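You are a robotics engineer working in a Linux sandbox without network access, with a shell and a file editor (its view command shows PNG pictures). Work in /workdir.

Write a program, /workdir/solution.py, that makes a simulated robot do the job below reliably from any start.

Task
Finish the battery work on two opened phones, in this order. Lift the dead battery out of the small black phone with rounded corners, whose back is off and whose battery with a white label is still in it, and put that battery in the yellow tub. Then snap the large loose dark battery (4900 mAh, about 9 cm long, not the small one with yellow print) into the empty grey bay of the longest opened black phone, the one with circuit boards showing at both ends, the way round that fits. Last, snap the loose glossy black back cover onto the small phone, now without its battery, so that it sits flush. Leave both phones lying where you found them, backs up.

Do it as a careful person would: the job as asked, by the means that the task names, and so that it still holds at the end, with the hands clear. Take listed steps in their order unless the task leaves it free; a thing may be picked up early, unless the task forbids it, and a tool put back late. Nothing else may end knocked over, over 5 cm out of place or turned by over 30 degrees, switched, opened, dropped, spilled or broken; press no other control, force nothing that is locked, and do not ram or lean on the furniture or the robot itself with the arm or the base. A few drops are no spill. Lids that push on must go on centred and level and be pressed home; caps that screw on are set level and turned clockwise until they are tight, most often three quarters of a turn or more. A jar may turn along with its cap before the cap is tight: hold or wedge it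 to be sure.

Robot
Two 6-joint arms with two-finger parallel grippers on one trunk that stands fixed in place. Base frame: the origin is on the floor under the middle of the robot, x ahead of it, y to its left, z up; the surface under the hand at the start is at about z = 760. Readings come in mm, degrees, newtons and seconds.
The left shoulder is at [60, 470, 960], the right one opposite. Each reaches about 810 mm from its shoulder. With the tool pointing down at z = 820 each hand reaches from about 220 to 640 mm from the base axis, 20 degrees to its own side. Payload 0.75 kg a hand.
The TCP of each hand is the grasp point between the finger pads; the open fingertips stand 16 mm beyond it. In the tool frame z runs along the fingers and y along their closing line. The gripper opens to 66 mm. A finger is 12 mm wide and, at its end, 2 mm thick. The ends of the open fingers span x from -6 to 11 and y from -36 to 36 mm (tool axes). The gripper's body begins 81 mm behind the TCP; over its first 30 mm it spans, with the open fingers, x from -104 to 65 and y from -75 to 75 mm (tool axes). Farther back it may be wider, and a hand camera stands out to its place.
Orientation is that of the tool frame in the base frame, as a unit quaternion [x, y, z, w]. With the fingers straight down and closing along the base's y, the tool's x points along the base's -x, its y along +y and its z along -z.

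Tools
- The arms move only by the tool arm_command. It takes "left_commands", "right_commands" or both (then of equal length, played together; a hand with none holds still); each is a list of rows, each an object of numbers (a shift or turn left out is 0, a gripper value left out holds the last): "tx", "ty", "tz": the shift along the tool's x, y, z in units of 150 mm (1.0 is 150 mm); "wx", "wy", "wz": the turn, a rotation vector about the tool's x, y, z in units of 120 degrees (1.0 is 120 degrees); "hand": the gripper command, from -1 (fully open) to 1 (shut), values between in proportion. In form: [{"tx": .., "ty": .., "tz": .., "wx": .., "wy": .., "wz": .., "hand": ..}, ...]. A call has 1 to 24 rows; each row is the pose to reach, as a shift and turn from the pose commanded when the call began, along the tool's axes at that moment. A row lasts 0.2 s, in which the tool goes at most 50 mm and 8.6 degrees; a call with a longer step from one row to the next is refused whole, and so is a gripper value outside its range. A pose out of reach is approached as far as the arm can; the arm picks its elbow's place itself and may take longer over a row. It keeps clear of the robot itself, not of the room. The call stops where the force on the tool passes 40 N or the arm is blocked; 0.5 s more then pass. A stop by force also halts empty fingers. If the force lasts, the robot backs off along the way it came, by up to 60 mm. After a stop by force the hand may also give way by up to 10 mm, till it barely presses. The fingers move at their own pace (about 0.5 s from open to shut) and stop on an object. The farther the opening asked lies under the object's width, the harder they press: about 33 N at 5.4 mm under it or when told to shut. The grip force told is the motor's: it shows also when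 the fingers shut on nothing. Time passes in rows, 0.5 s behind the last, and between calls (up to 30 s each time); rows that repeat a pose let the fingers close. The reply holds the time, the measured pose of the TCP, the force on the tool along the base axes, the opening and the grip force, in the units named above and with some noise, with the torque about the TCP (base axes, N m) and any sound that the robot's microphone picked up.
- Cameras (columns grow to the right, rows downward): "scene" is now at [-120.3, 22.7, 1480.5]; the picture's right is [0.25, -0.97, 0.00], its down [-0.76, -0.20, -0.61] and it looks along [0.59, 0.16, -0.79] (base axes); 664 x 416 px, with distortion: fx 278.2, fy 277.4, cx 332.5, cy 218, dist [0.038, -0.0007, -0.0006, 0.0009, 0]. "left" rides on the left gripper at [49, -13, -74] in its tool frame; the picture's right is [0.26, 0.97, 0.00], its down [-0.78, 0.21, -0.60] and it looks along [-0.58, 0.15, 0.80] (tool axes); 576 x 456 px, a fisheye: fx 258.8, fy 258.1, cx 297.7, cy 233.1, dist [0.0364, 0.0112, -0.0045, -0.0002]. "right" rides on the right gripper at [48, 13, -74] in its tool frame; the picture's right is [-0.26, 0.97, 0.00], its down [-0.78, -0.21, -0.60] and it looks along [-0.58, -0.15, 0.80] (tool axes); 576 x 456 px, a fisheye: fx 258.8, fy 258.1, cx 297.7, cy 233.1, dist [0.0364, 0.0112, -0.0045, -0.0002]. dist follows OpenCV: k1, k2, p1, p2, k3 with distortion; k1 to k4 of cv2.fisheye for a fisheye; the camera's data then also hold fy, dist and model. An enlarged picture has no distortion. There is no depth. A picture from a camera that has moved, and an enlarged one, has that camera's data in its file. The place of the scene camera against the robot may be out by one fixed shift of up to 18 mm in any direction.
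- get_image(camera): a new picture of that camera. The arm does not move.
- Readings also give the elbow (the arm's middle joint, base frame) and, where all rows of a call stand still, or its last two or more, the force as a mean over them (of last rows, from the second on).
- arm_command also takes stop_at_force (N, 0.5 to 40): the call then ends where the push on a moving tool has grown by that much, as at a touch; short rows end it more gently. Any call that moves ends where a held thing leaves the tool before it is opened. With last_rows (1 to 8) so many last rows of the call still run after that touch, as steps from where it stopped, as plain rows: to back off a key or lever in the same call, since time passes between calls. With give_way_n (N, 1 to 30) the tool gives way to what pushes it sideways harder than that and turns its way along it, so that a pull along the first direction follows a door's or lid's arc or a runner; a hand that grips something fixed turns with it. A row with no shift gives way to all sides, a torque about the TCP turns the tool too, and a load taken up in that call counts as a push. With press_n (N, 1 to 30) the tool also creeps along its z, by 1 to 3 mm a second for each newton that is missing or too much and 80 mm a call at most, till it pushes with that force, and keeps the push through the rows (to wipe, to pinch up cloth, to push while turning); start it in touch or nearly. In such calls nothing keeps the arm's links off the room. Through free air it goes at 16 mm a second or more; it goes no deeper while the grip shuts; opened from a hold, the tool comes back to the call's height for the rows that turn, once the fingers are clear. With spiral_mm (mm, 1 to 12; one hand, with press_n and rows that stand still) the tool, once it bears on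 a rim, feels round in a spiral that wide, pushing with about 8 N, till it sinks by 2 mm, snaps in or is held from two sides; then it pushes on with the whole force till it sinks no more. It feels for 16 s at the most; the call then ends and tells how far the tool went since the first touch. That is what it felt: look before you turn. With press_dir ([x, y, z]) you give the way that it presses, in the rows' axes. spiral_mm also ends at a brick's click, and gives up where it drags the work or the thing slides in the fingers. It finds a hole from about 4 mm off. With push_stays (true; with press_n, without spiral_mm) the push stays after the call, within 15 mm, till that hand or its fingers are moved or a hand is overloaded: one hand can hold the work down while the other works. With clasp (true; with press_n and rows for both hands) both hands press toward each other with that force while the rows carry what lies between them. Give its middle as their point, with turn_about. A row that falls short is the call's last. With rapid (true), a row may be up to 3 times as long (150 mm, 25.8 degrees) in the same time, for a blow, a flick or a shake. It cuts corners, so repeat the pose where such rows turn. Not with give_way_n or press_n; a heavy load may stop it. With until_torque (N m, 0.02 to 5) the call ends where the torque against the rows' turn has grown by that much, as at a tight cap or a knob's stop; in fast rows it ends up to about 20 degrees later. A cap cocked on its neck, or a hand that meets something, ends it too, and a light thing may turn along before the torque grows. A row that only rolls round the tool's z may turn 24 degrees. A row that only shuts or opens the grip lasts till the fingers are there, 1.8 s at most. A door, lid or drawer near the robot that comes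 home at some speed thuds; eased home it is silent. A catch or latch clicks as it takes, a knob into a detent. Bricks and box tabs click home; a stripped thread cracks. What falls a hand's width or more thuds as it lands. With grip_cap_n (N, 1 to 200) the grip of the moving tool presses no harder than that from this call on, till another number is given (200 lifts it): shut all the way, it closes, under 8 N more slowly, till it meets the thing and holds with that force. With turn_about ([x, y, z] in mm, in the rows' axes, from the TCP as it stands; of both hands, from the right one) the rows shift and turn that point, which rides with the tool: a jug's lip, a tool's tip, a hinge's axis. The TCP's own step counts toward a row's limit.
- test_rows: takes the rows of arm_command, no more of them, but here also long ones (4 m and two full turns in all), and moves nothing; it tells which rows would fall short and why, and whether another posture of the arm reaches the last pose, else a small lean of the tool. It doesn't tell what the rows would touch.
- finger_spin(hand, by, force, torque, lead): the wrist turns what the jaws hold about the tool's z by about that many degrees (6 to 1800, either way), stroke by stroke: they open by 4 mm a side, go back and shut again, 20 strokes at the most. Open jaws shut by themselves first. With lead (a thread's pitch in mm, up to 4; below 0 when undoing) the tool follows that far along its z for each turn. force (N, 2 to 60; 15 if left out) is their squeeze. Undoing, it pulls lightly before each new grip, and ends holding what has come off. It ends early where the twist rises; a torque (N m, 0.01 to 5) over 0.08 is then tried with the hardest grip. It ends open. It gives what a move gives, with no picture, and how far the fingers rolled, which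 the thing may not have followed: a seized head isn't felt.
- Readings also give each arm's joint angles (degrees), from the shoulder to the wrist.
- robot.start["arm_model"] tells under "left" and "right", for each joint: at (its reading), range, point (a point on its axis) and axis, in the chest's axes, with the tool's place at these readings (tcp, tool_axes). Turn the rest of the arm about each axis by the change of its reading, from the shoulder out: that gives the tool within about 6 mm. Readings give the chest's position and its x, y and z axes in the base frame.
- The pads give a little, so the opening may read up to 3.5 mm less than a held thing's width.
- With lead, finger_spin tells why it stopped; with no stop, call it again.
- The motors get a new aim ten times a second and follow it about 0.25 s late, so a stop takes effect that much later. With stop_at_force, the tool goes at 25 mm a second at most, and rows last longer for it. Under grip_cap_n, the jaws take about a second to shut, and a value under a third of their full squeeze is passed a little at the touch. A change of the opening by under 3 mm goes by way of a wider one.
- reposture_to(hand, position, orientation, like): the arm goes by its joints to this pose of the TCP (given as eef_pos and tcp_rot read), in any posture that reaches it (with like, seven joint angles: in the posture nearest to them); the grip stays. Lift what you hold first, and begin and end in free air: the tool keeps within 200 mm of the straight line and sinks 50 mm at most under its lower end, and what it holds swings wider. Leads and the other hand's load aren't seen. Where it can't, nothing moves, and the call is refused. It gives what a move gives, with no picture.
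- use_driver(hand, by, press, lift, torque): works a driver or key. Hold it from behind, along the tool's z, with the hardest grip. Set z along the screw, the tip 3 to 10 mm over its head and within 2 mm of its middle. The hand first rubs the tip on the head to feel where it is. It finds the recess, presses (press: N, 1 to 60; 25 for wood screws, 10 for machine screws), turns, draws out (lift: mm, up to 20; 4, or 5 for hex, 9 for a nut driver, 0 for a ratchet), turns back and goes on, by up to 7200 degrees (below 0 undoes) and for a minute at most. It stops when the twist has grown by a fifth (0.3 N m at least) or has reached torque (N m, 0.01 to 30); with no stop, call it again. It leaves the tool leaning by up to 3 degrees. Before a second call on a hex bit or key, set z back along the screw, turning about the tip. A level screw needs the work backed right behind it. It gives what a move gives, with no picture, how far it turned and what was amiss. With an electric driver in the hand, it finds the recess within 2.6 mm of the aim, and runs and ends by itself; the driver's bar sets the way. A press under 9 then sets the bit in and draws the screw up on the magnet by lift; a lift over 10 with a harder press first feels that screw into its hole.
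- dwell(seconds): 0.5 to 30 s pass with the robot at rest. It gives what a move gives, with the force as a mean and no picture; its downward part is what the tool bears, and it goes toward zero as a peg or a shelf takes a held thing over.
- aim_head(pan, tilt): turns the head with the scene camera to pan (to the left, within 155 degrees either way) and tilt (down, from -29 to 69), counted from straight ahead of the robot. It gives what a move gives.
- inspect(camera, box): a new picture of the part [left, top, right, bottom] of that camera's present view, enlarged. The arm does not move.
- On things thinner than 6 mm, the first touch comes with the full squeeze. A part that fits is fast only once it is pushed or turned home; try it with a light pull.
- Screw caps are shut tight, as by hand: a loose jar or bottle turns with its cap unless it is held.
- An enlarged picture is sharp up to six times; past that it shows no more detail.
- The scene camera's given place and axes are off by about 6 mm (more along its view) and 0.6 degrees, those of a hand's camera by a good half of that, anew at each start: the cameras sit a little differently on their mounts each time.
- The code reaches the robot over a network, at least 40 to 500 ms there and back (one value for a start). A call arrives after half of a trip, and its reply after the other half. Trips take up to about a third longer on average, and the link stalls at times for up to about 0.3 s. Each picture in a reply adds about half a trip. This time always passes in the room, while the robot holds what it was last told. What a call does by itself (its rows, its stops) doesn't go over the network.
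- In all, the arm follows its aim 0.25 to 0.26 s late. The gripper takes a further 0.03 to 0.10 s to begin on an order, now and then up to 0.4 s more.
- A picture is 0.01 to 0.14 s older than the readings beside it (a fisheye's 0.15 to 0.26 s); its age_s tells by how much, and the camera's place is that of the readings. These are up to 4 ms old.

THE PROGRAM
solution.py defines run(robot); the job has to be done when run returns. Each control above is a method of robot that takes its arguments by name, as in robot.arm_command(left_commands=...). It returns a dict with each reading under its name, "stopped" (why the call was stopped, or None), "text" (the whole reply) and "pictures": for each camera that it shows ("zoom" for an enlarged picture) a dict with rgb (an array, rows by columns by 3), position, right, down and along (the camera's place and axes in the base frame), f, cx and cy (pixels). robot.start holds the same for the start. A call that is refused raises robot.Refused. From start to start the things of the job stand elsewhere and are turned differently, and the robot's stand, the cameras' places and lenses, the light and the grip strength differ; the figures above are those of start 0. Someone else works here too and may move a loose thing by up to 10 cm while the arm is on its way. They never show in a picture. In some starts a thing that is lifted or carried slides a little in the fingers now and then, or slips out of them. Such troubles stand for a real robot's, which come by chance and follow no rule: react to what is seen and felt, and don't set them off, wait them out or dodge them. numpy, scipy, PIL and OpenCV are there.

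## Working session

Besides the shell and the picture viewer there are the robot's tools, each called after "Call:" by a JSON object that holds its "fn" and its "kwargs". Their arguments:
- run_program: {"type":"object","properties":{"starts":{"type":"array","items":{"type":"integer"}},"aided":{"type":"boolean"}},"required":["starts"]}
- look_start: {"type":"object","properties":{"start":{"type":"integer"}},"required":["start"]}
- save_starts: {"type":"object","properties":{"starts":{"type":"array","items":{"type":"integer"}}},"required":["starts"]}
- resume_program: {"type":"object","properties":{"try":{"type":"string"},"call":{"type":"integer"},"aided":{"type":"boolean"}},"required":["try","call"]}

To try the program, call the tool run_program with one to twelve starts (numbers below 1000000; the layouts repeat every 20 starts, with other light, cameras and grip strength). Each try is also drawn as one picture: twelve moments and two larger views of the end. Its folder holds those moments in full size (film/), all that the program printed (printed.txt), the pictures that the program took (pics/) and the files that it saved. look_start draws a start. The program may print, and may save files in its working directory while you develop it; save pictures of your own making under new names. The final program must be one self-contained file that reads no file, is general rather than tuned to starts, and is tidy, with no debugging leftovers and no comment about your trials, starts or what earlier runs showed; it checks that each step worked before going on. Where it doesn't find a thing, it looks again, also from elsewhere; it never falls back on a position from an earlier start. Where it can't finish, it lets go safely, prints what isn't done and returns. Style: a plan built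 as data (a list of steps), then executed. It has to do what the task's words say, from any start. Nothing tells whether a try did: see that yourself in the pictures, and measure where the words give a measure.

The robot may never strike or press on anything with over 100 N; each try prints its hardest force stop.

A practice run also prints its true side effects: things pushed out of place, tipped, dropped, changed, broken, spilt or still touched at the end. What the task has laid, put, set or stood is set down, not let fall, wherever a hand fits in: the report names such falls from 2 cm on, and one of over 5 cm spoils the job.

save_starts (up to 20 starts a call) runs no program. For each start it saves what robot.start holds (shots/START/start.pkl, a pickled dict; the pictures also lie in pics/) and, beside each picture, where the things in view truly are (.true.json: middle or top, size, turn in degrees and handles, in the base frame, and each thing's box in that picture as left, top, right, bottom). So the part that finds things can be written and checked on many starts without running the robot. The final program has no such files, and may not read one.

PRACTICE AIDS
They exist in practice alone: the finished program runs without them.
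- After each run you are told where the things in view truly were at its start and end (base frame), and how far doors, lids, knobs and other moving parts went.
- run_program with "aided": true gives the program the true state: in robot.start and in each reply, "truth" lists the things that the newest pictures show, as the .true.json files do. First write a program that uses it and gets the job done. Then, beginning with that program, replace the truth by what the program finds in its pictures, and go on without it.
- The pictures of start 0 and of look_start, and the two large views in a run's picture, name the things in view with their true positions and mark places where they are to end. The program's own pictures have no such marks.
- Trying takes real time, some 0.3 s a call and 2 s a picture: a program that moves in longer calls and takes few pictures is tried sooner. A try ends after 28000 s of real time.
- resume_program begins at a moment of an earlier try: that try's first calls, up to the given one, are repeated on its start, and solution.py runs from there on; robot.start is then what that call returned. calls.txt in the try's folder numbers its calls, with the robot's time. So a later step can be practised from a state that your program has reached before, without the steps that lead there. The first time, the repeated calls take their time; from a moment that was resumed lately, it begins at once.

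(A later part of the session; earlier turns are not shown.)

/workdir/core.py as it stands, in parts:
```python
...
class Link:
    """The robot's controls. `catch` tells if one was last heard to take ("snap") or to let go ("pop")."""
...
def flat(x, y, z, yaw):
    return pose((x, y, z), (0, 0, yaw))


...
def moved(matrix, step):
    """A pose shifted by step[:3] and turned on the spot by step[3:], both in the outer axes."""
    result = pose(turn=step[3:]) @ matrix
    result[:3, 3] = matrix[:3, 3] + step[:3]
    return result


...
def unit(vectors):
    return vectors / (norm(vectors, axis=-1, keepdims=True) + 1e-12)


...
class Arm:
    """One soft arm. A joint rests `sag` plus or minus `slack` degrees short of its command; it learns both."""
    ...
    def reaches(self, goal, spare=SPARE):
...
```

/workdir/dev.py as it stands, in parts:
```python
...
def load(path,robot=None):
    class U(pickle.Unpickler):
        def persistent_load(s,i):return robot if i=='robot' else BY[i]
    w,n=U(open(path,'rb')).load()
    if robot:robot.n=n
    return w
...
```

Call:
{"fn": "run_program", "kwargs": {"starts": [209,214,201,219,205,208], "aided": true}}

```text
start 209: the program ran to its end; ended at 459 s after 215 calls; force stops 0; side effects: none; picture: runs/057_start209/film.png
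truly, at the start (base frame, mm): black smartphone middle [460.0, 100.0, 762.0], turned -90.0 degrees; old phone battery middle [448.0, 100.0, 766.0], turned -90.0 degrees; yellow dead cell tub middle [420.0, -40.0, 790.0], turned -90.0 degrees; opened smartphone middle [430.0, -311.0, 764.0], turned -163.0 degrees; black back cover middle [320.0, 120.0, 763.0], turned 0.0 degrees; large phone battery middle [310.0, -200.0, 762.0], turned 0.0 degrees; steel screw tray middle [575.0, 170.0, 766.0], turned -86.0 degrees; white phone frame middle [627.0, -269.0, 764.0], turned -63.0 degrees; red socket switch middle [600.0, 353.0, 798.0], turned to -12.0 degrees (shut -12.0, open 12.0); white tablet middle [689.0, -74.0, 773.0], turned -95.0 degrees
truly, at the end (base frame, mm): black smartphone middle [462.0, 100.0, 762.0], turned -92.0 degrees; old phone battery middle [417.0, -39.0, 764.0], turned -90.0 degrees; yellow dead cell tub middle [420.0, -40.0, 790.0], turned -90.0 degrees; opened smartphone middle [430.0, -311.0, 764.0], turned -163.0 degrees; large phone battery middle [429.0, -300.0, 765.0], turned -163.0 degrees; red socket switch middle [600.0, 353.0, 798.0], turned to -12.0 degrees (shut -12.0, open 12.0); black back cover middle [462.0, 100.0, 767.0], turned -91.0 degrees; main circuit board middle [641.0, -418.0, 761.0], turned -91.0 degrees; steel screw tray middle [575.0, 170.0, 766.0], turned -86.0 degrees; white phone frame middle [627.0, -269.0, 764.0], turned -63.0 degrees
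truly, parts that move: red socket switch turns from -12 (shut) to 12 (open) degrees: -12 at the start, -12 to -12 on the way, -12 at the end; tweezer leg turns from 0 (shut) to 3 (open) degrees: -0 at the start, -0 to -0 on the way, -0 at the end

start 214: the program ran to its end; ended at 302 s after 159 calls; force stops 0; side effects: none; picture: runs/057_start214/film.png
truly, at the start (base frame, mm): black smartphone middle [460.0, 100.0, 762.0], turned -90.0 degrees; old phone battery middle [448.0, 100.0, 766.0], turned -90.0 degrees; yellow dead cell tub middle [420.0, -40.0, 790.0], turned -90.0 degrees; opened smartphone middle [445.0, -202.0, 764.0], turned 107.0 degrees; black back cover middle [320.0, 120.0, 763.0], turned 0.0 degrees; large phone battery middle [310.0, -200.0, 762.0], turned 0.0 degrees; steel screw tray middle [575.0, 170.0, 766.0], turned -86.0 degrees; red socket switch middle [600.0, 353.0, 798.0], turned to -12.0 degrees (shut -12.0, open 12.0); white phone frame middle [627.0, -269.0, 764.0], turned -63.0 degrees
truly, at the end (base frame, mm): black smartphone middle [459.0, 99.0, 762.0], turned -90.0 degrees; old phone battery middle [423.0, -40.0, 764.0], turned -90.0 degrees; yellow dead cell tub middle [420.0, -40.0, 790.0], turned -90.0 degrees; opened smartphone middle [445.0, -202.0, 764.0], turned 107.0 degrees; large phone battery middle [456.0, -200.0, 765.0], turned 107.0 degrees; red socket switch middle [600.0, 353.0, 798.0], turned to -12.0 degrees (shut -12.0, open 12.0); black back cover middle [459.0, 99.0, 767.0], turned -90.0 degrees; main circuit board middle [641.0, -418.0, 761.0], turned -91.0 degrees; steel screw tray middle [575.0, 170.0, 766.0], turned -86.0 degrees; white phone frame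 middle [627.0, -269.0, 764.0], turned -63.0 degrees
truly, parts that move: red socket switch turns from -12 (shut) to 12 (open) degrees: -12 at the start, -12 to -12 on the way, -12 at the end; tweezer leg turns from 0 (shut) to 3 (open) degrees: -0 at the start, -0 to -0 on the way, -0 at the end

start 201: the program ran to its end; ended at 290 s after 168 calls; force stops 0; side effects: none; picture: runs/057_start201/film.png
truly, at the start (base frame, mm): black smartphone middle [410.0, 100.0, 762.0], turned -90.0 degrees; old phone battery middle [398.0, 100.0, 766.0], turned -90.0 degrees; yellow dead cell tub middle [370.0, -40.0, 790.0], turned -90.0 degrees; opened smartphone middle [387.0, -238.0, 764.0], turned 114.0 degrees; large phone battery middle [260.0, -200.0, 762.0], turned 0.0 degrees; black back cover middle [270.0, 120.0, 763.0], turned 0.0 degrees; white phone frame middle [577.0, -270.0, 764.0], turned -63.0 degrees; steel screw tray middle [525.0, 170.0, 766.0], turned -86.0 degrees; white tablet middle [639.0, -75.0, 773.0], turned -95.0 degrees; black tablet middle [652.0, -85.0, 764.0], turned -93.0 degrees
truly, at the end (base frame, mm): black smartphone middle [410.0, 99.0, 762.0], turned -90.0 degrees; old phone battery middle [370.0, -50.0, 764.0], turned -179.0 degrees; yellow dead cell tub middle [369.0, -41.0, 790.0], turned -89.0 degrees; opened smartphone middle [387.0, -238.0, 764.0], turned 114.0 degrees; large phone battery middle [398.0, -235.0, 765.0], turned 114.0 degrees; red socket switch middle [550.0, 353.0, 798.0], turned to -12.0 degrees (shut -12.0, open 12.0); main circuit board middle [590.0, -419.0, 761.0], turned -91.0 degrees; black back cover middle [410.0, 99.0, 767.0], turned -91.0 degrees;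 white phone frame middle [577.0, -270.0, 764.0], turned -63.0 degrees; steel screw tray middle [525.0, 170.0, 766.0], turned -86.0 degrees; toothbrush middle [630.0, -450.0, 768.0], turned 86.0 degrees
truly, parts that move: red socket switch turns from -12 (shut) to 12 (open) degrees: -12 at the start, -12 to -12 on the way, -12 at the end; tweezer leg turns from 0 (shut) to 3 (open) degrees: -0 at the start, -0 to -0 on the way, -0 at the end

start 219: the program ran to its end; ended at 308 s after 156 calls; force stops 0; side effects: none; picture: runs/057_start219/film.png
truly, at the start (base frame, mm): black smartphone middle [460.0, 100.0, 762.0], turned -90.0 degrees; old phone battery middle [448.0, 100.0, 766.0], turned -90.0 degrees; yellow dead cell tub middle [420.0, -40.0, 790.0], turned -90.0 degrees; opened smartphone middle [463.0, -265.0, 764.0], turned -176.0 degrees; black back cover middle [320.0, 120.0, 763.0], turned 0.0 degrees; large phone battery middle [310.0, -200.0, 762.0], turned 0.0 degrees; steel screw tray middle [575.0, 170.0, 766.0], turned -86.0 degrees
truly, at the end (base frame, mm): black smartphone middle [461.0, 101.0, 762.0], turned -91.0 degrees; old phone battery middle [423.0, -38.0, 764.0], turned -90.0 degrees; yellow dead cell tub middle [421.0, -35.0, 790.0], turned -90.0 degrees; opened smartphone middle [463.0, -265.0, 764.0], turned -176.0 degrees; large phone battery middle [464.0, -254.0, 765.0], turned -176.0 degrees; red socket switch middle [600.0, 353.0, 798.0], turned to -12.0 degrees (shut -12.0, open 12.0); black back cover middle [461.0, 101.0, 767.0], turned -91.0 degrees; main circuit board middle [640.0, -419.0, 761.0], turned -91.0 degrees; white phone frame middle [627.0, -270.0, 764.0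], turned -63.0 degrees
truly, parts that move: red socket switch turns from -12 (shut) to 12 (open) degrees: -12 at the start, -12 to -12 on the way, -12 at the end; tweezer leg turns from 0 (shut) to 3 (open) degrees: -0 at the start, -0 to -0 on the way, -0 at the end

start 205: the program ran to its end; ended at 162 s after 74 calls; force stops 1, the hardest at 40 N; side effects: old battery is still touched; battery tub is still touched; picture: runs/057_start205/film.png
truly, at the start (base frame, mm): black smartphone middle [410.0, 50.0, 762.0], turned -90.0 degrees; old phone battery middle [398.0, 50.0, 766.0], turned -90.0 degrees; yellow dead cell tub middle [370.0, -90.0, 790.0], turned -90.0 degrees; opened smartphone middle [398.0, -337.0, 764.0], turned 95.0 degrees; black back cover middle [270.0, 70.0, 763.0], turned 0.0 degrees; steel screw tray middle [525.0, 120.0, 766.0], turned -86.0 degrees; large phone battery middle [260.0, -250.0, 762.0], turned 0.0 degrees; red socket switch middle [550.0, 303.0, 798.0], turned to -12.0 degrees (shut -12.0, open 12.0); white phone frame middle [577.0, -320.0, 764.0], turned -63.0 degrees; white tablet middle [639.0, -125.0, 773.0], turned -95.0 degrees; black tablet middle [652.0, -135.0, 764.0], turned -93.0 degrees
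truly, at the end (base frame, mm): black smartphone middle [412.0, 54.0, 762.0], turned -91.0 degrees; old phone battery middle [403.0, -186.0, 793.0], turned -47.0 degrees; yellow dead cell tub middle [394.0, -182.0, 790.0], turned -96.0 degrees; opened smartphone middle [398.0, -337.0, 764.0], turned 95.0 degrees; large phone battery middle [260.0, -250.0, 762.0], turned 0.0 degrees; white phone frame middle [577.0, -320.0, 764.0], turned -63.0 degrees; white tablet middle [639.0, -125.0, 773.0], turned -95.0 degrees; black tablet middle [652.0, -135.0, 764.0], turned -93.0 degrees; black back cover middle [270.0, 70.0, 763.0], turned 0.0 degrees; steel screw tray middle [525.0, 120.0, 766.0], turned -86.0 degrees; main circuit board middle [590.0, -469.0, 761.0], turned -91.0 degrees; red socket switch middle [550.0, 303.0, 798.0], turned to -12.0 degrees (shut -12.0, open 12.0); toothbrush middle [630.0, -500.0, 768.0], turned 86.0 degrees; phone chassis middle [712.0, -440.0, 763.0], turned -91.0 degrees; charging port board middle [659.0, -517.0, 761.0], turned -112.0 degrees
truly, parts that move: red socket switch turns from -12 (shut) to 12 (open) degrees: -12 at the start, -12 to -12 on the way, -12 at the end

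start 208: the program ran to its end; ended at 210 s after 137 calls; force stops 0; side effects: none; picture: runs/057_start208/film.png
truly, at the start (base frame, mm): black smartphone middle [410.0, 100.0, 762.0], turned -90.0 degrees; old phone battery middle [398.0, 100.0, 766.0], turned -90.0 degrees; yellow dead cell tub middle [370.0, -40.0, 790.0], turned -90.0 degrees; opened smartphone middle [343.0, -314.0, 764.0], turned -67.0 degrees; black back cover middle [270.0, 120.0, 763.0], turned 0.0 degrees; steel screw tray middle [525.0, 170.0, 766.0], turned -86.0 degrees; large phone battery middle [260.0, -200.0, 762.0], turned 0.0 degrees; red socket switch middle [550.0, 353.0, 798.0], turned to -12.0 degrees (shut -12.0, open 12.0); white tablet middle [639.0, -75.0, 773.0], turned -95.0 degrees; black tablet middle [652.0, -85.0, 764.0], turned -93.0 degrees; white phone frame middle [577.0, -270.0, 764.0], turned -63.0 degrees
truly, at the end (base frame, mm): black smartphone middle [412.0, 101.0, 762.0], turned -89.0 degrees; old phone battery middle [356.0, -33.0, 764.0], turned 15.0 degrees; yellow dead cell tub middle [372.0, -38.0, 790.0], turned -88.0 degrees; opened smartphone middle [344.0, -315.0, 764.0], turned -67.0 degrees; large phone battery middle [333.0, -318.0, 765.0], turned -67.0 degrees; red socket switch middle [550.0, 353.0, 798.0], turned to -12.0 degrees (shut -12.0, open 12.0); main circuit board middle [590.0, -419.0, 761.0], turned -91.0 degrees; white phone frame middle [577.0, -270.0, 764.0], turned -63.0 degrees; black back cover middle [412.0, 101.0, 767.0], turned -89.0 degrees; toothbrush middle [630.0, -450.0, 768.0], turned 86.0 degrees; steel screw tray middle [525.0, 170.0, 766.0], turned -86.0 degrees
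truly, parts that move: red socket switch turns from -12 (shut) to 12 (open) degrees: -12 at the start, -12 to -12 on the way, -12 at the end; tweezer leg turns from 0 (shut) to 3 (open) degrees: -0 at the start, -0 to -0 on the way, -0 at the end
```

```bash
cd /workdir; python3 rep.py 057 | cut -c1-900; sed -n '14,200p' runs/057_start205/out.txt | cut -c1-230
```

```text
057_start201 DONE | NF S upturned 0.45/1.0 | grasp left [ 12.6 -0. 0. 0. 0. 180. ] | 28'pop' | DONE | 84'snap' | DONE | SLIP119 | NF S small 0.48/1.0 | MOVED S back [-0.3, -10.1, 4.2, 3.1] 0.88 | grasp left [ 0. 0. 2.5 0. 0. 90. ] | grasp left [ 0. 0. 2.5 0. 0. 90. ] | grasp left [ 0. 0. 2.5 0. 0. 90. ] | 162'snap' | DONE | END calls 168 cpu 31.752628416
057_start205 DONE | NF S upturned 0.5/1.0 | grasp right [ 0. -8.25 1.67 20. 0. -90. ] | grasp right [ 0. 0. 2.5 30. -0. 90. ] | Trouble: the right hand cannot reach [401. 44. 775.] | 33'pop' | MOVED S yellow [11.8, -97.1, 0.0, -0.7] 1.0 | NF S upturned 0.51/1.0 | grasp right [ -0. -16.5 1.67 20. -0. 90. ] | grasp right [ 0. 0. 2.5 30. -0. 90. ] | STOP70 | Trouble: stopped in row 16 (right hand): the force on the tool passed its limit at 40 N (the readings are from | set_down | Trouble: the right hand cannot turn to [ 400. -198. 855.] | set_down | Trouble: the right hand cannot turn to [ 400. -198. 855.] | set_down | Trouble: the right hand cannot turn to [ 400. -198. 855.] | set_down | Trouble: the right hand cannot turn to [ 400. -198. 855.] | Not done: lift the dead battery out and put it in the tub; snap the large battery into the long phone; snap th | END calls 74 cpu 23.133899165
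057_start208 DONE | NF S upturned 0.5/1.0 | grasp right [ 6.3 -0. 2.5 0. 30. 180. ] | grasp right [ 0. 0. 2.5 0. 30. 180. ] | WEAK28 | NF H small 0.55/0.79 | 33'pop' | DONE | 86'snap' | DONE | 131'snap' | DONE | END calls 137 cpu 21.328449876
057_start209 DONE | NF S upturned 0.64/1.0 | 33'pop' | set_down | Trouble: the dead battery is laid down for the other hand | NF S upturned 0.54/1.0 | DONE | SLIP95 | 137'snap' | DONE | SLIP166 | MOVED S back [-8.6, -2.7, -0.0, 7.7] 0.76 | grasp left [ 0. 0. 2.5 0. 0. 90. ] | grasp left [ 0. 0. 2.5 0. 0. 90. ] | low H small 0.64 | NF H small 0.57/0.68 | 209'snap' | DONE | END calls 215 cpu 33.315074977
057_start214 DONE | NF S upturned 0.48/1.0 | 25'pop' | set_down | Trouble: the dead battery is laid down for the other hand | NF S upturned 0.53/1.0 | MOVED H yellow [-88.2, 1.1, 0.0, -0.0] 0.63 | DONE | 109'snap' | DONE | 153'snap' | DONE | END calls 159 cpu 29.931246995
057_start219 DONE | NF S upturned 0.47/1.0 | 24'pop' | set_down | Trouble: the dead battery is laid down for the other hand | NF S upturned 0.52/1.0 | MOVED H yellow [0.8, 5.5, -0.0, -0.4] 0.99 | DONE | 107'snap' | DONE | 150'snap' | DONE | END calls 156 cpu 27.884769111
  head [ 0.    0.   -5.34 -0.26 -0.21 -0.  ]
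>> pick call 14
  grasp right [  0.    -8.25   1.67  20.     0.   -90.  ] (42, np.True_) cpu 0.2
  15 grip right 53 53.0
  17 t37.6 move right [392.3  42.7 870.9   2.3 -21.6 179. ] miss [ -1.7  -3.4 -12.6  -1.5   0.5  -0. ] F [6.6, 14.4, 1.8] w 53.0 
  18 look right tip [395.7  25.8 856.6   0.4 -19.3 175.5] derr [  5.1 -13.4  -1.6   0.9   1.9  -3.9] area 26767 cpu 0.2 
     locate H small phone ok [412.5  42.8 760.    0.    0.  -89.9] d [ 0.1 -0.   0.  -0. ] scores [0.99] seen 0.66 cpu 0.1
     locate H dead battery ok [400.6  42.7 764.2   0.    0.  -90. ] d [ 0.  0. -0.  0.] scores [0.9] seen 1.00 cpu 0.1
  grasp right [ 0.   0.   2.5 30.  -0.  90. ] (42, np.True_) cpu 0.1
  20 t48.3 move right [400.6  42.7 792.7   0.  -30.    0. ] miss [-1.5 -0.7 -4.2 -0.3  0.3  0.1] F [2.0, 4.3, -0.4] w 53.0 
  21 look right tip [398.2  41.5 787.2  -0.  -30.1  -0.2] derr [-0.9 -0.5 -1.4  0.4 -0.4 -0.3] area 8817 cpu 0.1 
     locate H small phone ok [412.4  42.9 760.   -0.   -0.  -89.9] d [-0.1  0.1  0.  -0. ] scores [0.86] seen 0.55 cpu 0.1
     locate H dead battery ok [400.5  42.7 764.2   0.   -0.  -90. ] d [-0.1  0.  -0.  -0. ] scores [0.95] seen 1.00 cpu 0.1
  22 t51.2 move right [400.5  42.7 775.9  -0.  -30.   -0. ] miss [-0.3 -0.   0.1  0.   0.1  0.2] F [-8.6, -21.0, -0.6] w 53.0 
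  23 t54.9 move right [400.5  42.7 765.2  -0.  -30.   -0. ] miss [ 0.8  1.5  3.5  0.5 -0.3 -0.1] F [6.1, 15.5, -0.4] w 53.0 {'free': False, 'pace': 1.2}
  24 t57.9 move right [400.5  42.7 764.7  -0.  -30.   -0. ] miss [ 0.8  1.3  3.3  0.3 -0.4  0. ] F [5.1, 11.0, 0.4] w 53.0 {'free': False, 'pace': 1.2}
  25 look right tip [401.1  43.4 767.7   0.1 -30.2  -0.2] derr [-0.2 -0.7 -0.3 -0.1  0.2 -0.1] area 4537 cpu 0.1 
     locate H small phone ok [412.5  43.2 760.   -0.    0.  -89.9] d [ 0.1  0.3 -0.   0.1] scores [0.87] seen 0.46 cpu 0.1
     locate H dead battery ok [400.5  43.  764.2  -0.   -0.  -90. ] d [0.1 0.3 0.  0. ] scores [0.89] seen 0.99 cpu 0.1
  26 grip right 0 40.7
>> lever_out call 26
  27 t62.7 move right [401.6  43.4 774.6   0.2 -20.2  -0. ] miss [-0.2  1.1  1.4  0.1 -0.2 -0. ] F [7.1, 16.5, -1.0] w 40.7 {'free': False}
  31 bear 13 [399.34  41.1  767.16  -0.76 -20.16   0.13] F [-12.4, -26.9, 0.2]
   TRUE dead battery {'centre': [396.0, 50.0, 768.0], 'yaw': -90.0, 'tilt': 1, 'foot_top_z': [765.0, 770.0]}
   TRUE yellow tub {'centre': [382.0, -187.0, 790.0], 'yaw': -91.0, 'tilt': 0, 'foot_top_z': [760.0, 820.0]}
   TRUE dead battery {'centre': [396.0, 50.0, 768.0], 'yaw': -90.0, 'tilt': 1, 'foot_top_z': [765.0, 770.0]}
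   TRUE yellow tub {'centre': [382.0, -187.0, 790.0], 'yaw': -91.0, 'tilt': 0, 'foot_top_z': [760.0, 820.0]}
Trouble: the right hand cannot reach [401.  44. 775.]
  32 grip right 0 40.7
   SOUND 33 heard: pop 'pop'
  33 t73.4 move right [401.   43.  777.7  -0.  -30.   -0. ] miss [-1.9  1.  -6.5 -0.1  0.2  0.1] F [1.7, 6.7, -3.7] w 40.7 
  34 t76.4 move right [401.   43.  766.2  -0.  -30.   -0. ] miss [ 0.4  1.4  3.6  0.3 -0.2  0.1] F [-0.7, -4.0, -0.6] w 40.7 {'free': False, 'pace': 1.2}
  35 t79.5 move right [401.   43.  765.7  -0.  -30.   -0. ] miss [ 0.5  1.   3.4  0.2 -0.3  0.2] F [-1.2, -2.1, 0.1] w 40.7 {'free': False, 'pace': 1.2}
  36 t82.5 move right [401.   43.  764.7  -0.  -30.   -0. ] miss [ 0.9  1.4  3.9  0.4 -0.3 -0.1] F [-3.1, -6.1, -0.8] w 40.7 {'free': False, 'pace': 1.2}
  release at [-1.42  0.93  0.91  0.32  0.36 -0.08]
  37 grip right 47.7 47.7
  38 t86.7 move right [402.   43.8 855.    0.9 -30.6  -0.7] miss [-0.4  1.5  2.4  0.  -0.2 -0.1] F [8.8, 19.9, 0.6] w 47.7 
  39 t92.6 move right [ 330. -390. 1040.    0.  -21.    0.] miss [-3.5 -1.4  8.7  0.9 -1.5 -0.4] F [-3.0, -1.7, -0.7] w 47.7 
>> put_in_tub call 39
     locate S yellow tub ok [ 384.5 -194.1  760.    -0.    -0.    89.4] d [ 11.8 -97.1   0.   -0.7] scores [0.14, 1.0] seen 1.00 cpu 1.1
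     locate S dead battery ok [401.8  43.9 765.2  -0.    0.  -90.3] d  scores [0.58, 0.93] seen 1.00 cpu 2.1
     locate S upturned battery NOT FOUND [ 430.4 -407.4  760.    -0.     0.    -0.1] d  scores [0.5, 0.51] seen 1.00 cpu 2.3
     locate S long phone ok [ 401.  -344.3  760.    -0.    -0.    95.3] d [ 0.  0.  0. -0.] scores [0.81] seen 1.00 cpu 0.1
     locate S small phone ok [413.3  43.9 760.    0.    0.  -90.6] d [ 0.8  0.7 -0.  -0.7] scores [0.96] seen 0.63 cpu 0.1
     locate S large battery ok [ 262.8 -257.2  760.     0.     0.     0. ] d [-0. -0.  0. -0.] scores [1.0] seen 1.00 cpu 0.1
     locate S back cover ok [272.2  62.9 760.   -0.    0.    0.2] d [ 0. -0.  0.  0.] scores [0.89] seen 1.00 cpu 0.1
  head [ 0.    0.   -5.34 -0.26 -0.21 -0.  ]
  47 grip right 66 65.8
  48 t107.1 move right [ 384.5 -194.1  860.     0.     0.     0. ] miss [ -1.9  -4.3 -12.4  -1.1   0.9   0.2] F [-4.5, -5.3, -3.5] w 65.8 
  49 look right tip [ 379.4 -193.1  851.6   -2.1    0.9    0. ] derr [-3.2  5.3  4.  -1.   0.  -0.1] area 26865 cpu 0.2 
     locate H yellow tub ok [ 384.5 -194.1  760.    -0.     0.    89.3] d [ 0.   0.  -0.  -0.1] scores [0.91] seen 0.78 cpu 0.1
  50 look right tip [ 379.  -192.7  851.8   -2.1    1.     0. ] derr [-0.4  0.4  0.2 -0.   0.   0. ] area 27386 cpu 0.2 
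  tub filled False
  51 t112.6 move right [ 330. -390. 1040.    0.  -21.    0.] miss [ 0.3 -0.5  9.9  0.6 -1.1 -0.1] F [-0.5, -0.7, 3.2] w 65.8 
>> pick call 51
  grasp right [ -0.   -16.5    1.67  20.    -0.    90.  ] (42, np.True_) cpu 0.2
  52 grip right 53 52.8
  53 t119.7 move right [385.3  44.  871.9   2.2 -21.6  -1.3] miss [ -3.9   2.9 -12.9  -0.5   0.6   0.2] F [6.3, 13.7, 0.0] w 52.8 
  54 look right tip [384.2  43.7 855.6   2.8 -20.8  -0.9] derr [ 2.8 -3.2 -3.3  0.9  0.2  0.4] area 39852 cpu 0.2 
     locate H small phone ok [413.3  44.  760.   -0.    0.  -90.5] d [0.  0.1 0.  0.1] scores [0.96] seen 0.63 cpu 0.1
     locate H dead battery ok [401.8  43.8 765.2  -0.   -0.  -90.4] d [ 0.  -0.1  0.  -0.1] scores [0.92] seen 1.00 cpu 0.2
  grasp right [ 0.   0.   2.5 30.  -0.  90. ] (42, np.True_) cpu 0.1
  55 t123.6 move right [401.8  43.8 793.7  -0.2 -30.   -0.4] miss [ 1.6 -0.3  0.9  0.4  0.  -0.1] F [4.9, 10.0, 0.0] w 52.8 
  56 look right tip [404.   41.5 793.8   0.  -30.2  -1.1] derr [ 0.6 -2.  -0.9  0.1 -0.3 -0.2] area 13828 cpu 0.1 
     locate H small phone ok [413.3  44.1 760.   -0.    0.  -90.5] d [-0.   0.1  0.  -0. ] scores [0.88] seen 0.65 cpu 0.1
     locate H dead battery ok [401.9  44.1 765.2   0.   -0.  -90.3] d [ 0.   0.4 -0.   0.2] scores [0.94] seen 1.00 cpu 0.1
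  57 t126.6 move right [401.9  44.1 776.9  -0.1 -30.   -0.3] miss [-0.1  0.   0.1  0.1 -0.   0.1] F [5.2, 11.8, -1.6] w 52.8 
  58 t130.4 move right [401.9  44.1 766.2  -0.1 -30.   -0.3] miss [-0.3  1.4  1.8  0.1 -0.   0. ] F [6.4, 13.6, 1.4] w 52.8 {'free': False, 'pace': 1.2}
  59 look right tip [402.   45.3 767.8   0.1 -30.3  -0.4] derr [ 0.5 -0.3 -0.2  0.2 -0.2 -0. ] area 5576 cpu 0.1 
     locate H small phone ok [413.5  44.1 760.   -0.   -0.  -90.5] d [0.2 0.1 0.  0.1] scores [0.9] seen 0.51 cpu 0.1
     locate H dead battery ok [402.1  44.1 765.2   0.   -0.  -90.3] d [ 0.3 -0.1  0.  -0. ] scores [0.93] seen 0.97 cpu 0.2
  60 grip right 0 40.7
>> lever_out call 60
  61 t134.8 move right [402.9  45.5 774.7   0.2 -20.6  -0.3] miss [-2.3  1.2  0.2  0.   0.2 -0.1] F [3.7, 7.9, -0.5] w 40.7 {'free': False}
  62 bear 13 [400.7   46.94 775.     0.32 -20.39  -0.42] F [-5.6, -14.9, -2.5]
  63 t138.1 move right [402.5  45.5 791.8   0.1 -30.6  -0.4] miss [-1.7  0.9 -1.7 -0.2  0.2  0.1] F [-7.4, -17.6, -2.0] w 40.7 
   TRUE dead battery {'centre': [398.0, 53.0, 790.0], 'yaw': -90.0, 'tilt': 0, 'foot_top_z': [788.0, 792.0]}
   TRUE yellow tub {'centre': [382.0, -187.0, 790.0], 'yaw': -91.0, 'tilt': 0, 'foot_top_z': [760.0, 820.0]}
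  64 t141.2 move right [400.9  46.4 841.6   0.  -30.4  -0.2] miss [ 0.1 -1.4 -0.9  0.1 -0.1 -0.3] F [9.0, 20.8, 0.1] w 40.7 
  65 t145.1 move right [ 399.9 -190.9  841.6   14.7  -26.2   29.3] miss [-0.   0.8  9.9  0.7 -0.6  0.2] F [-4.1, -2.3, -1.0] w 40.7 
     hold dead battery [ -2.9   -0.07  -4.96   0.08  35.12 -90.01] score 0.92
  67 look right tip [ 400.6 -190.2  852.6   15.2  -26.    28.6] derr [ 0.7 -0.1  1.1  0.1  0.9 -0.4] area 10983 cpu 0.7 
     locate H yellow tub ok [ 384.8 -194.4  760.     0.     0.    89.3] d [ 0.3 -0.3  0.  -0. ] scores [0.93] seen 0.75 cpu 0.1
  68 t149.7 move right [ 390.4 -203.7  837.7   24.5  -25.2   44.3] miss [ 1.1 -2.1  1.  -0.4 -0.2 -0.7] F [-2.5, -1.8, 0.7] w 40.7 
  69 t152.6 move right [ 390.4 -203.7  781.7   24.5  -25.2   44.3] miss [ 7.1  0.6  8.8 -0.1 -0.9 -0.8] F [3.9, 5.3, 10.2] w 40.7 
   STOP 70 stopped in row 16 (right hand): the force on the tool passed its limit at 40 N (the readings are from after the stop); the commanded pose is now the measured one {'left_contact_force': [-0.1, -0.3, -0.4], 'left_gripper_
   TRUE dead battery {'centre': [403.0, -186.0, 792.0], 'yaw': -48.0, 'tilt': 7, 'foot_top_z': [787.0, 798.0]}
   TRUE yellow tub {'centre': [394.0, -181.0, 790.0], 'yaw': -95.0, 'tilt': 0, 'foot_top_z': [760.0, 820.0]}
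Trouble: stopped in row 16 (right hand): the force on the tool passed its limit at 40 N (the readings are from after the stop); the commanded pose is now the measured one
  71 grip right 0 40.7
>> set_down call 71
Trouble: the right hand cannot turn to [ 400. -198.  855.]
  72 grip right 0 40.7
>> set_down call 72
Trouble: the right hand cannot turn to [ 400. -198.  855.]
  73 grip right 0 40.7
>> set_down call 73
Trouble: the right hand cannot turn to [ 400. -198.  855.]
  74 grip right 0 40.7
>> set_down call 74
Trouble: the right hand cannot turn to [ 400. -198.  855.]
Not done: lift the dead battery out and put it in the tub; snap the large battery into the long phone; snap the back cover onto the small phone
END calls 74 cpu 23.133899165
```

View /workdir/runs/057_start205/film.png

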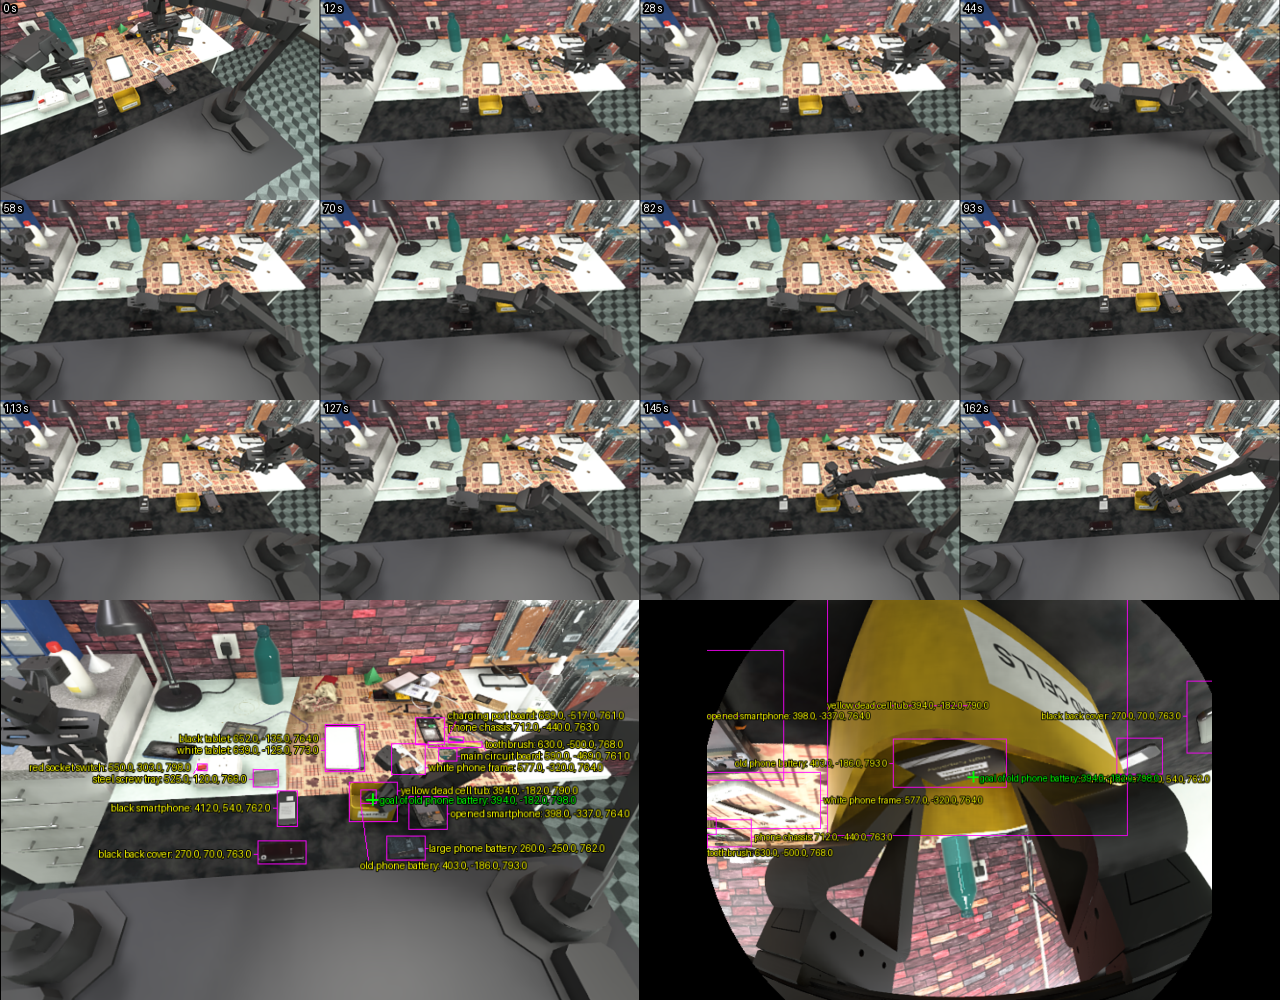

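```bash
cd /workdir; for s in 057_start214 056_start209 051_start149 050_start138 049_start129 057_start219; do echo == $s; grep -B1 -A3 "locate H yellow" runs/$s/out.txt | grep -v TRUE| cut -c1-190; done
```

```text
== 057_start214
  45 look right tip [413.3 -34.4 852.4   0.9   0.7  -1.3] derr [-1.8  3.6  1.9  1.2  0.6 -1.2] area 24084 cpu 0.2 
     locate H yellow tub ok [421.1 -38.4 760.    0.    0.   90.2] d [ 0.2 -0.1 -0.  -0.1] scores [0.95] seen 0.77 cpu 0.1
  46 look right tip [413.4 -34.4 852.4   0.9   0.7  -1.3] derr [ 0.   0.1  0.1  0.  -0.  -0. ] area 24469 cpu 0.2 
  tub filled False
  47 t96.2 move right [ 330. -390. 1040.    0.  -21.    0.] miss [-0.8  0.1  5.   0.7 -0.5 -0. ] F [3.6, 3.3, 4.9] w 66.0 
--
  61 look right tip [424.1 -37.8 838.6   0.5  -0.2   0.5] derr [ 0.5 -0.6 -0.9  0.3 -0.2  0.3] area 15797 cpu 0.3 
     locate H yellow tub ok [332.9 -37.3 760.   -0.   -0.   90.2] d [-88.2   1.1   0.   -0. ] scores [0.6, 0.63, 0.63] seen 0.40 cpu 0.9
  62 t128.9 move right [424.4 -38.7 833.    0.   -0.6   0.1] miss [-0.3  0.1  3.3  0.1  0.   0. ] F [-9.7, -10.8, -3.1] w 40.7 
  63 t131.5 move right [424.4 -38.7 777.    0.   -0.6   0.1] miss [-1.2 -1.4  0.2  0.1  0.1  0.2] F [-13.0, -15.2, -2.6] w 40.7 
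  64 t135.9 move right [424.4 -38.7 761.5   0.   -0.6   0.1] miss [-0.4 -0.   1.4  0.1 -0.1 -0. ] F [-5.3, -5.4, -0.2] w 40.7 {'free': False, 'pace': 1.2}
--
  67 look right tip [424.  -38.7 852.8   0.7  -1.3  -0.1] derr [ 0.3  0.4  0.6 -0.1  0.1 -0. ] area 17471 cpu 0.2 
     locate H yellow tub ok [421.2 -38.4 760.    0.    0.   90.2] d [ 0.2  0.4  0.  -0.1] scores [0.94] seen 0.77 cpu 0.1
  68 look right tip [424.1 -38.7 853.1   0.8  -1.3  -0.1] derr [ 0.1  0.   0.3  0.1 -0.   0. ] area 17693 cpu 0.2 
  tub filled True
== 056_start209
  38 look left tip [425.8 -43.3 844.   -6.1 -24.3   1.4] derr [ 1.4 -1.7  2.1 -0.2  0.2 -0.8] area 9042 cpu 0.2 
     locate H yellow tub ok [435.9 -24.1 760.    0.   -0.   -0.3] d [ 16.5  15.2   0.  -90. ] scores [0.68, 0.77, 0.78] seen 0.47 cpu 0.7
  39 t89.9 move left [429.8 -47.9 839.3  -9.3 -21.6   3. ] miss [ 1.1 -0.7  0.2 -0.1 -0.1  0.2] F [-6.9, 10.2, -3.0] w 40.9 
  40 t92.7 move left [429.8 -47.9 783.3  -7.  -19.7   2. ] miss [ 0.7  1.3  0.4  0.1  0.  -0. ] F [-4.1, 8.3, -1.1] w 40.9 
  41 t97.4 move left [429.8 -47.9 767.8  -7.  -19.7   2. ] miss [ 0.9 -1.8  2.9 -0.4 -0.3 -0.2] F [9.7, -16.4, 2.8] w 40.9 {'free': False, 'pace': 1.2}
--
  45 look left tip [430.3 -47.5 844.5  -8.9 -21.5   2.6] derr [-0.6  0.6 -3.   0.2  0.1 -0.1] area 12162 cpu 0.1 
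     locate H yellow tub ok [419.  -35.4 760.    0.    0.   90.8] d [-1.9  6.4 -0.   1.1] scores [0.74, 0.99] seen 0.61 cpu 0.4
  46 look left tip [430.3 -47.6 844.8  -8.9 -21.5   2.6] derr [ 0.  -0.1  0.4 -0.  -0.  -0. ] area 13226 cpu 0.1 
  tub filled True
== 051_start149
  35 look left tip [433.5 -59.2 846.2 -16.5 -12.    1.8] derr [ 2.7  1.3 -2.1  0.2  0.3 -0.5] area 13209 cpu 0.3 
     locate H yellow tub ok [443.7 -58.8 760.   -0.    0.    0.3] d [ 14.7 -13.6   0.  -90. ] scores [0.73, 0.78, 0.75] seen 0.45 cpu 0.9
  36 t71.3 move left [427.3 -59.2 842.4 -16.1 -10.5   1.6] miss [ 0.9 -0.1  5.   0.  -0.2 -0.2] F [-11.0, 16.2, -3.6] w 40.9 
  37 t73.8 move left [427.3 -59.2 786.4 -13.7  -8.7   1.2] miss [-0.1  0.9  0.2  0.  -0.1 -0.2] F [-8.2, 11.6, -1.3] w 40.9 
  38 t78.1 move left [427.3 -59.2 770.9 -13.7  -8.7   1.2] miss [-0.2  0.   0.8  0.2 -0.1 -0.1] F [-1.5, 2.0, -0.9] w 40.9 {'free': False, 'pace': 1.2}
--
  41 look left tip [427.4 -59.6 852.  -16.9 -11.2   1.9] derr [ 0.3 -0.1  1.2 -0.1 -0.  -0. ] area 23769 cpu 0.2 
     locate H yellow tub ok [429.2 -45.4 760.    0.    0.   90.3] d [ 0.6 -1.3 -0.  -0. ] scores [0.82] seen 0.76 cpu 0.1
  42 look left tip [427.4 -59.7 852.1 -16.9 -11.2   1.9] derr [ 0.  -0.   0.1 -0.   0.   0. ] area 23136 cpu 0.2 
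  tub filled True
== 050_start138
  30 look left tip [371.   10.1 836.2   0.1  -0.3   0.5] derr [-0.7 -0.4 -0.1 -0.3 -0.3  0.7] area 29885 cpu 0.2 
     locate H yellow tub ok [374.4  25.7 760.    0.   -0.   89.8] d [ 1.  14.7  0.  -0.1] scores [0.69, 0.7, 0.69] seen 0.44 cpu 1.0
  31 t63.6 move left [376.5   9.9 832.7  -0.    1.1  -0.1] miss [ 1.2  0.8  2.7 -0.3  0.1 -0.1] F [-7.2, 8.0, -3.0] w 41.0 
  32 t66.1 move left [376.5   9.9 776.7  -0.    1.1  -0.1] miss [ 0.5  1.   1.1 -0.1  0.1  0.1] F [-12.7, 17.3, -0.8] w 41.0 
  33 t70.3 move left [376.5   9.9 761.2  -0.    1.1  -0.1] miss [ 1.3  0.2  0.4 -0.1 -0.   0. ] F [-11.8, 17.7, -0.9] w 41.0 {'free': False, 'pace': 1.2}
--
  36 look left tip [377.   11.7 851.2   0.5   1.3  -0.1] derr [-0.   1.   0.6  0.3 -0.1  0.1] area 27166 cpu 0.1 
     locate H yellow tub ok [373.8  10.4 760.   -0.    0.   89.8] d [-0.5  0.4 -0.   0. ] scores [0.87] seen 0.75 cpu 0.1
  37 look left tip [377.   11.6 851.3   0.5   1.2  -0.1] derr [-0.  -0.1  0.1 -0.  -0.  -0. ] area 27043 cpu 0.2 
  tub filled True
== 049_start129
  34 look left tip [419.8 -50.6 846.  -16.  -11.3   1. ] derr [ 0.8  1.5 -1.8  0.1  0.4 -0.4] area 24924 cpu 0.3 
     locate H yellow tub ok [419.4 -24.8 760.    0.    0.   89.7] d [ 0.  11.8  0.  -0. ] scores [0.69, 0.69, 0.71] seen 0.42 cpu 0.9
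  35 t69.0 move left [418.9 -51.3 841.5 -15.4 -11.2   1.1] miss [-0.2  1.3  0.4  0.1  0.1 -0.3] F [-6.5, 10.2, -1.3] w 41.0 
  36 t71.5 move left [418.9 -51.3 785.5 -12.9  -9.4   0.7] miss [-1.   0.8 -2.8  0.1  0.3  0.2] F [-0.5, -1.9, -2.6] w 41.0 
  37 t75.5 move left [418.9 -51.3 770.  -12.9  -9.4   0.7] miss [-0.4  0.7  0.1 -0.   0.1  0.1] F [3.6, -3.8, -1.3] w 41.0 {'free': False, 'pace': 1.2}
--
  40 look left tip [419.7 -49.6 849.2 -15.6 -11.8   1.5] derr [ 0.2 -0.2  0.7  0.  -0.1 -0. ] area 25735 cpu 0.2 
     locate H yellow tub ok [419.7 -36.9 760.    0.    0.   89.7] d [ 0.3 -0.7 -0.  -0. ] scores [0.89] seen 0.76 cpu 0.1
  41 look left tip [419.6 -49.6 849.2 -15.6 -11.8   1.5] derr [-0.  0.  0. -0. -0. -0.] area 26019 cpu 0.1 
  tub filled True
== 057_start219
  43 look right tip [417.2 -36.7 849.3   0.4   0.9  -1. ] derr [-0.2  0.9  0.3  0.6  1.  -1. ] area 27372 cpu 0.2 
     locate H yellow tub ok [421.3 -38.2 760.    0.    0.   90.1] d [ 0.2  0.  -0.  -0.1] scores [0.82] seen 0.78 cpu 0.1
  44 look right tip [417.2 -36.8 849.3   0.4   0.9  -1. ] derr [-0.  -0.1 -0.   0.   0.   0. ] area 27549 cpu 0.2 
  tub filled False
  45 t94.6 move right [ 330. -390. 1040.    0.  -21.    0.] miss [-1.7  0.1  5.3  0.6 -0.6  0.3] F [2.0, 2.5, 3.7] w 66.0 
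--
  61 look right tip [421.3 -36.6 842.8   0.5   0.2   0.4] derr [ 0.2  1.5  1.4  0.4 -0.   0.4] area 21475 cpu 0.3 
     locate H yellow tub ok [421.4 -38.3 760.    0.    0.   90.1] d [ 0.1 -0.1  0.   0. ] scores [1.0] seen 0.57 cpu 0.1
  62 t131.2 move right [424.7 -38.2 832.9  -0.   -0.6   0.1] miss [ 0.4  0.2 -0.8 -0.1  0.1  0.1] F [-9.5, -12.1, -4.1] w 40.8 
  63 t133.9 move right [424.7 -38.2 776.9  -0.   -0.6   0.1] miss [-0.4 -0.4 -0.2 -0.   0.1  0.1] F [-9.9, -12.7, -1.7] w 40.8 
  64 t138.2 move right [424.7 -38.2 761.4  -0.   -0.6   0.1] miss [-0.2  0.7  2.6  0.2 -0.1  0.1] F [0.3, 0.2, 0.9] w 40.8 {'free': False, 'pace': 1.2}
--
  67 look right tip [424.8 -36.4 855.7   0.2  -0.8   0.1] derr [-0.5 -0.2 -1.4 -0.3 -0.   0. ] area 21655 cpu 0.2 
     locate H yellow tub ok [422.2 -32.8 760.    0.    0.   89.7] d [ 0.8  5.5 -0.  -0.4] scores [0.66, 0.99] seen 0.77 cpu 0.4
  68 look right tip [424.8 -36.3 855.9   0.2  -0.8   0.1] derr [ 0.   0.2  0.2 -0.   0.  -0. ] area 21131 cpu 0.2 
  tub filled True
```

```bash
cd /workdir; python3 - <<'E'
import glob,re,collections,numpy as np
S=collections.defaultdict(list)
for f in sorted(glob.glob('runs/04[7-9]*/out.txt')+glob.glob('runs/05*/out.txt')):
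    if '054' in f:continue
    n=0
    for l in open(f):
        m=re.match(r'\s+(\d+) look',l)
        if m:n=m[1]
        m=re.match(r'\s+locate (.) (\w+ \w+) (ok|NOT FOUND).*scores (\[.*?\]) seen (\S+)',l)
        if m and m[3]=='ok':
            sc=eval(m[4])
            if sc[0]>=.58:S[m[1],m[2]].append((sc[0],float(m[5]),f[5:-8],n))
for k,v in S.items():
    v.sort();print(k,len(v),np.percentile([x[0] for x in v],[1,5,25,50]).round(2),v[:5])
E
ls runs/057_start214/ov | grep yellow
```

```text
045_yellow.jpg
061_yellow.jpg
067_yellow.jpgTraceback (most recent call last):
  File "<stdin>", line 14, in <module>
TypeError: '<' not supported between instances of 'str' and 'int'
```

```bash
cd /workdir; cat > sc2.py <<'E'
import glob,re,collections,numpy as np,sys
S=collections.defaultdict(list)
for f in sorted(sum((glob.glob(f'runs/{a}*/out.txt') for a in sys.argv[1:]),[])):
    if '054_' in f:continue
    n='0'
    for l in open(f):
        m=re.match(r'\s+(\d+) look',l)
        if m:n=m[1]
        m=re.match(r'\s+locate (.) (\w+ \w+) (ok|NOT FOUND).*scores (\[.*?\]) seen (\S+)',l)
        if m and m[3]=='ok':
            sc=eval(m[4])
            if sc[0]>=.58:S[m[1],m[2]].append((sc[0],float(m[5]),f[5:-8],n))
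for k,v in S.items():
    v.sort();print(k,len(v),np.percentile([x[0] for x in v],[1,5,25,50]).round(2),*[' '.join(map(str,x))+';' for x in v[:4]])
E
python3 sc2.py '04[7-9]' 05; python3 - <<'E'
import cv2,numpy as np
ims=[cv2.imread('/workdir/runs/'+p) for p in('057_start214/ov/061_yellow.jpg','050_start138/ov/030_yellow.jpg')]
cv2.imwrite('/workdir/v/a.png',np.hstack(ims))
E
```

```text
('S', 'yellow tub') 370 [0.85 0.87 0.89 0.9 ] 0.82 1.0 052_start174 61; 0.83 1.0 052_start174 104; 0.85 1.0 052_start165 120; 0.85 1.0 052_start165 158;
('S', 'dead battery') 147 [0.58 0.61 0.95 0.97] 0.58 1.0 050_start118 23; 0.58 1.0 052_start161 24; 0.58 1.0 052_start162 22; 0.58 1.0 052_start163 24;
('S', 'long phone') 372 [0.71 0.74 0.8  0.82] 0.68 0.74 049_start119 95; 0.71 0.82 053_start174 60; 0.71 1.0 050_start134 84; 0.71 1.0 051_start145 93;
('S', 'small phone') 354 [0.85 0.95 0.97 0.98] 0.7 0.6 057_start209 165; 0.71 0.71 050_start118 176; 0.84 1.0 052_start174 61; 0.85 1.0 052_start160 23;
('S', 'large battery') 269 [0.94 0.99 1.   1.  ] 0.88 0.35 047_start105 200; 0.88 1.0 053_start176 90; 0.94 1.0 053_start170 88; 0.94 1.0 053_start172 84;
('S', 'back cover') 356 [0.88 0.88 0.9  0.92] 0.87 1.0 051_start157 40; 0.87 1.0 052_start162 0; 0.88 1.0 047_start108 0; 0.88 1.0 049_start122 0;
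('H', 'small phone') 525 [0.67 0.85 0.97 0.99] 0.61 0.24 057_start201 134; 0.61 0.24 057_start201 136; 0.64 0.26 057_start201 132; 0.64 0.26 057_start201 138;
('H', 'dead battery') 478 [0.82 0.84 0.89 0.92] 0.78 1.0 051_start144 19; 0.8 1.0 047_start109 19; 0.82 1.0 047_start107 19; 0.82 1.0 047_start110 19;
('H', 'yellow tub') 213 [0.66 0.72 0.84 0.88] 0.6 0.4 057_start214 61; 0.66 0.55 047_start108 32; 0.66 0.77 057_start219 67; 0.67 0.6 049_start113 29;
('H', 'large battery') 421 [0.82 0.88 0.92 0.99] 0.76 1.0 053_start175 86; 0.77 1.0 053_start176 108; 0.81 1.0 050_start137 75; 0.82 1.0 051_start141 78;
('H', 'long phone') 404 [0.62 0.69 0.87 0.94] 0.59 0.24 049_start115 69; 0.59 0.24 051_start142 64; 0.61 0.3 050_start134 67; 0.61 0.55 051_start143 63;
('H', 'back cover') 307 [0.7  0.82 0.86 0.88] 0.62 0.93 053_start173 197; 0.63 1.0 049_start117 119; 0.66 0.9 053_start173 200; 0.7 0.93 053_start173 222;
('S', 'upturned battery') 5 [0.73 0.74 0.76 0.85] 0.73 1.0 048_start103 53; 0.76 0.75 049_start116 24; 0.85 1.0 048_start103 0; 0.88 0.4 052_start161 111;
('H', 'upturned battery') 17 [0.61 0.66 0.97 0.98] 0.6 1.0 052_start160 173; 0.68 1.0 052_start160 214; 0.69 1.0 052_start160 193; 0.92 0.99 052_start163 175;
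```

View /workdir/v/a.png

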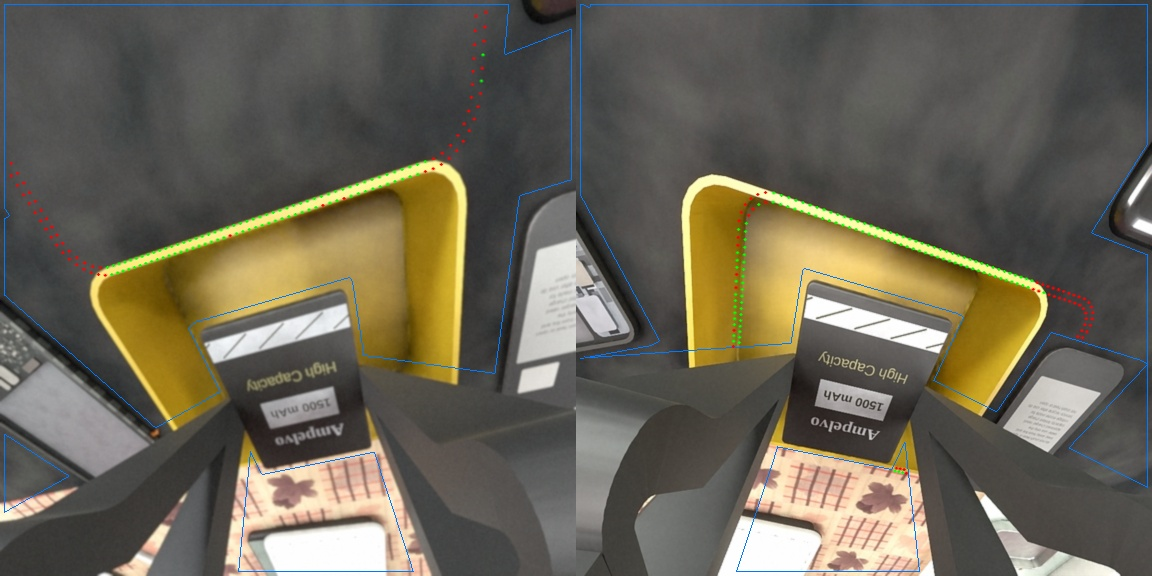

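```bash
cd /workdir; cat > t16.py <<'E'
import pickle,json,glob,numpy as np
from core import *
class R:
    Refused=Exception
r=R();r.start=pickle.load(open('shots/5/start.pkl','rb'))
a=Arm(Link(r),'right');print(a.limits.T)
for x,y in((260,-250),(260,-100),(400,-330),(400,-200),(370,-90),(260,0)):
    row=[]
    for h in(0,26,60,105):
        g=flat(x,y,760+h,0);ax=unit(np.cross(g[:3,3]-a.shoulder,(0,0,1)))
        ok=[k for k in range(-60,61,2) if a.reaches(moved(g,np.r_[0,0,0,ax*k]),spare=0)]
        row.append((min(ok),max(ok)))
    print(x,y,row)
E
python3 t16.py
```

```text
[[-175. -104.    2. -175. -105. -175.]
 [ 175.   70.  178.  175.  126.  175.]]
260 -250 [(-60, 60), (-60, 60), (-60, 60), (-60, 60)]
260 -100 [(-44, 60), (-44, 60), (-44, 60), (-44, 60)]
400 -330 [(-60, 60), (-60, 60), (-60, 60), (-58, 60)]
400 -200 [(-38, 60), (-40, 60), (-40, 60), (-38, 60)]
370 -90 [(-22, 60), (-22, 60), (-20, 60), (-18, 60)]
260 0 [(-16, 60), (-16, 60), (-14, 60), (-12, 60)]
```

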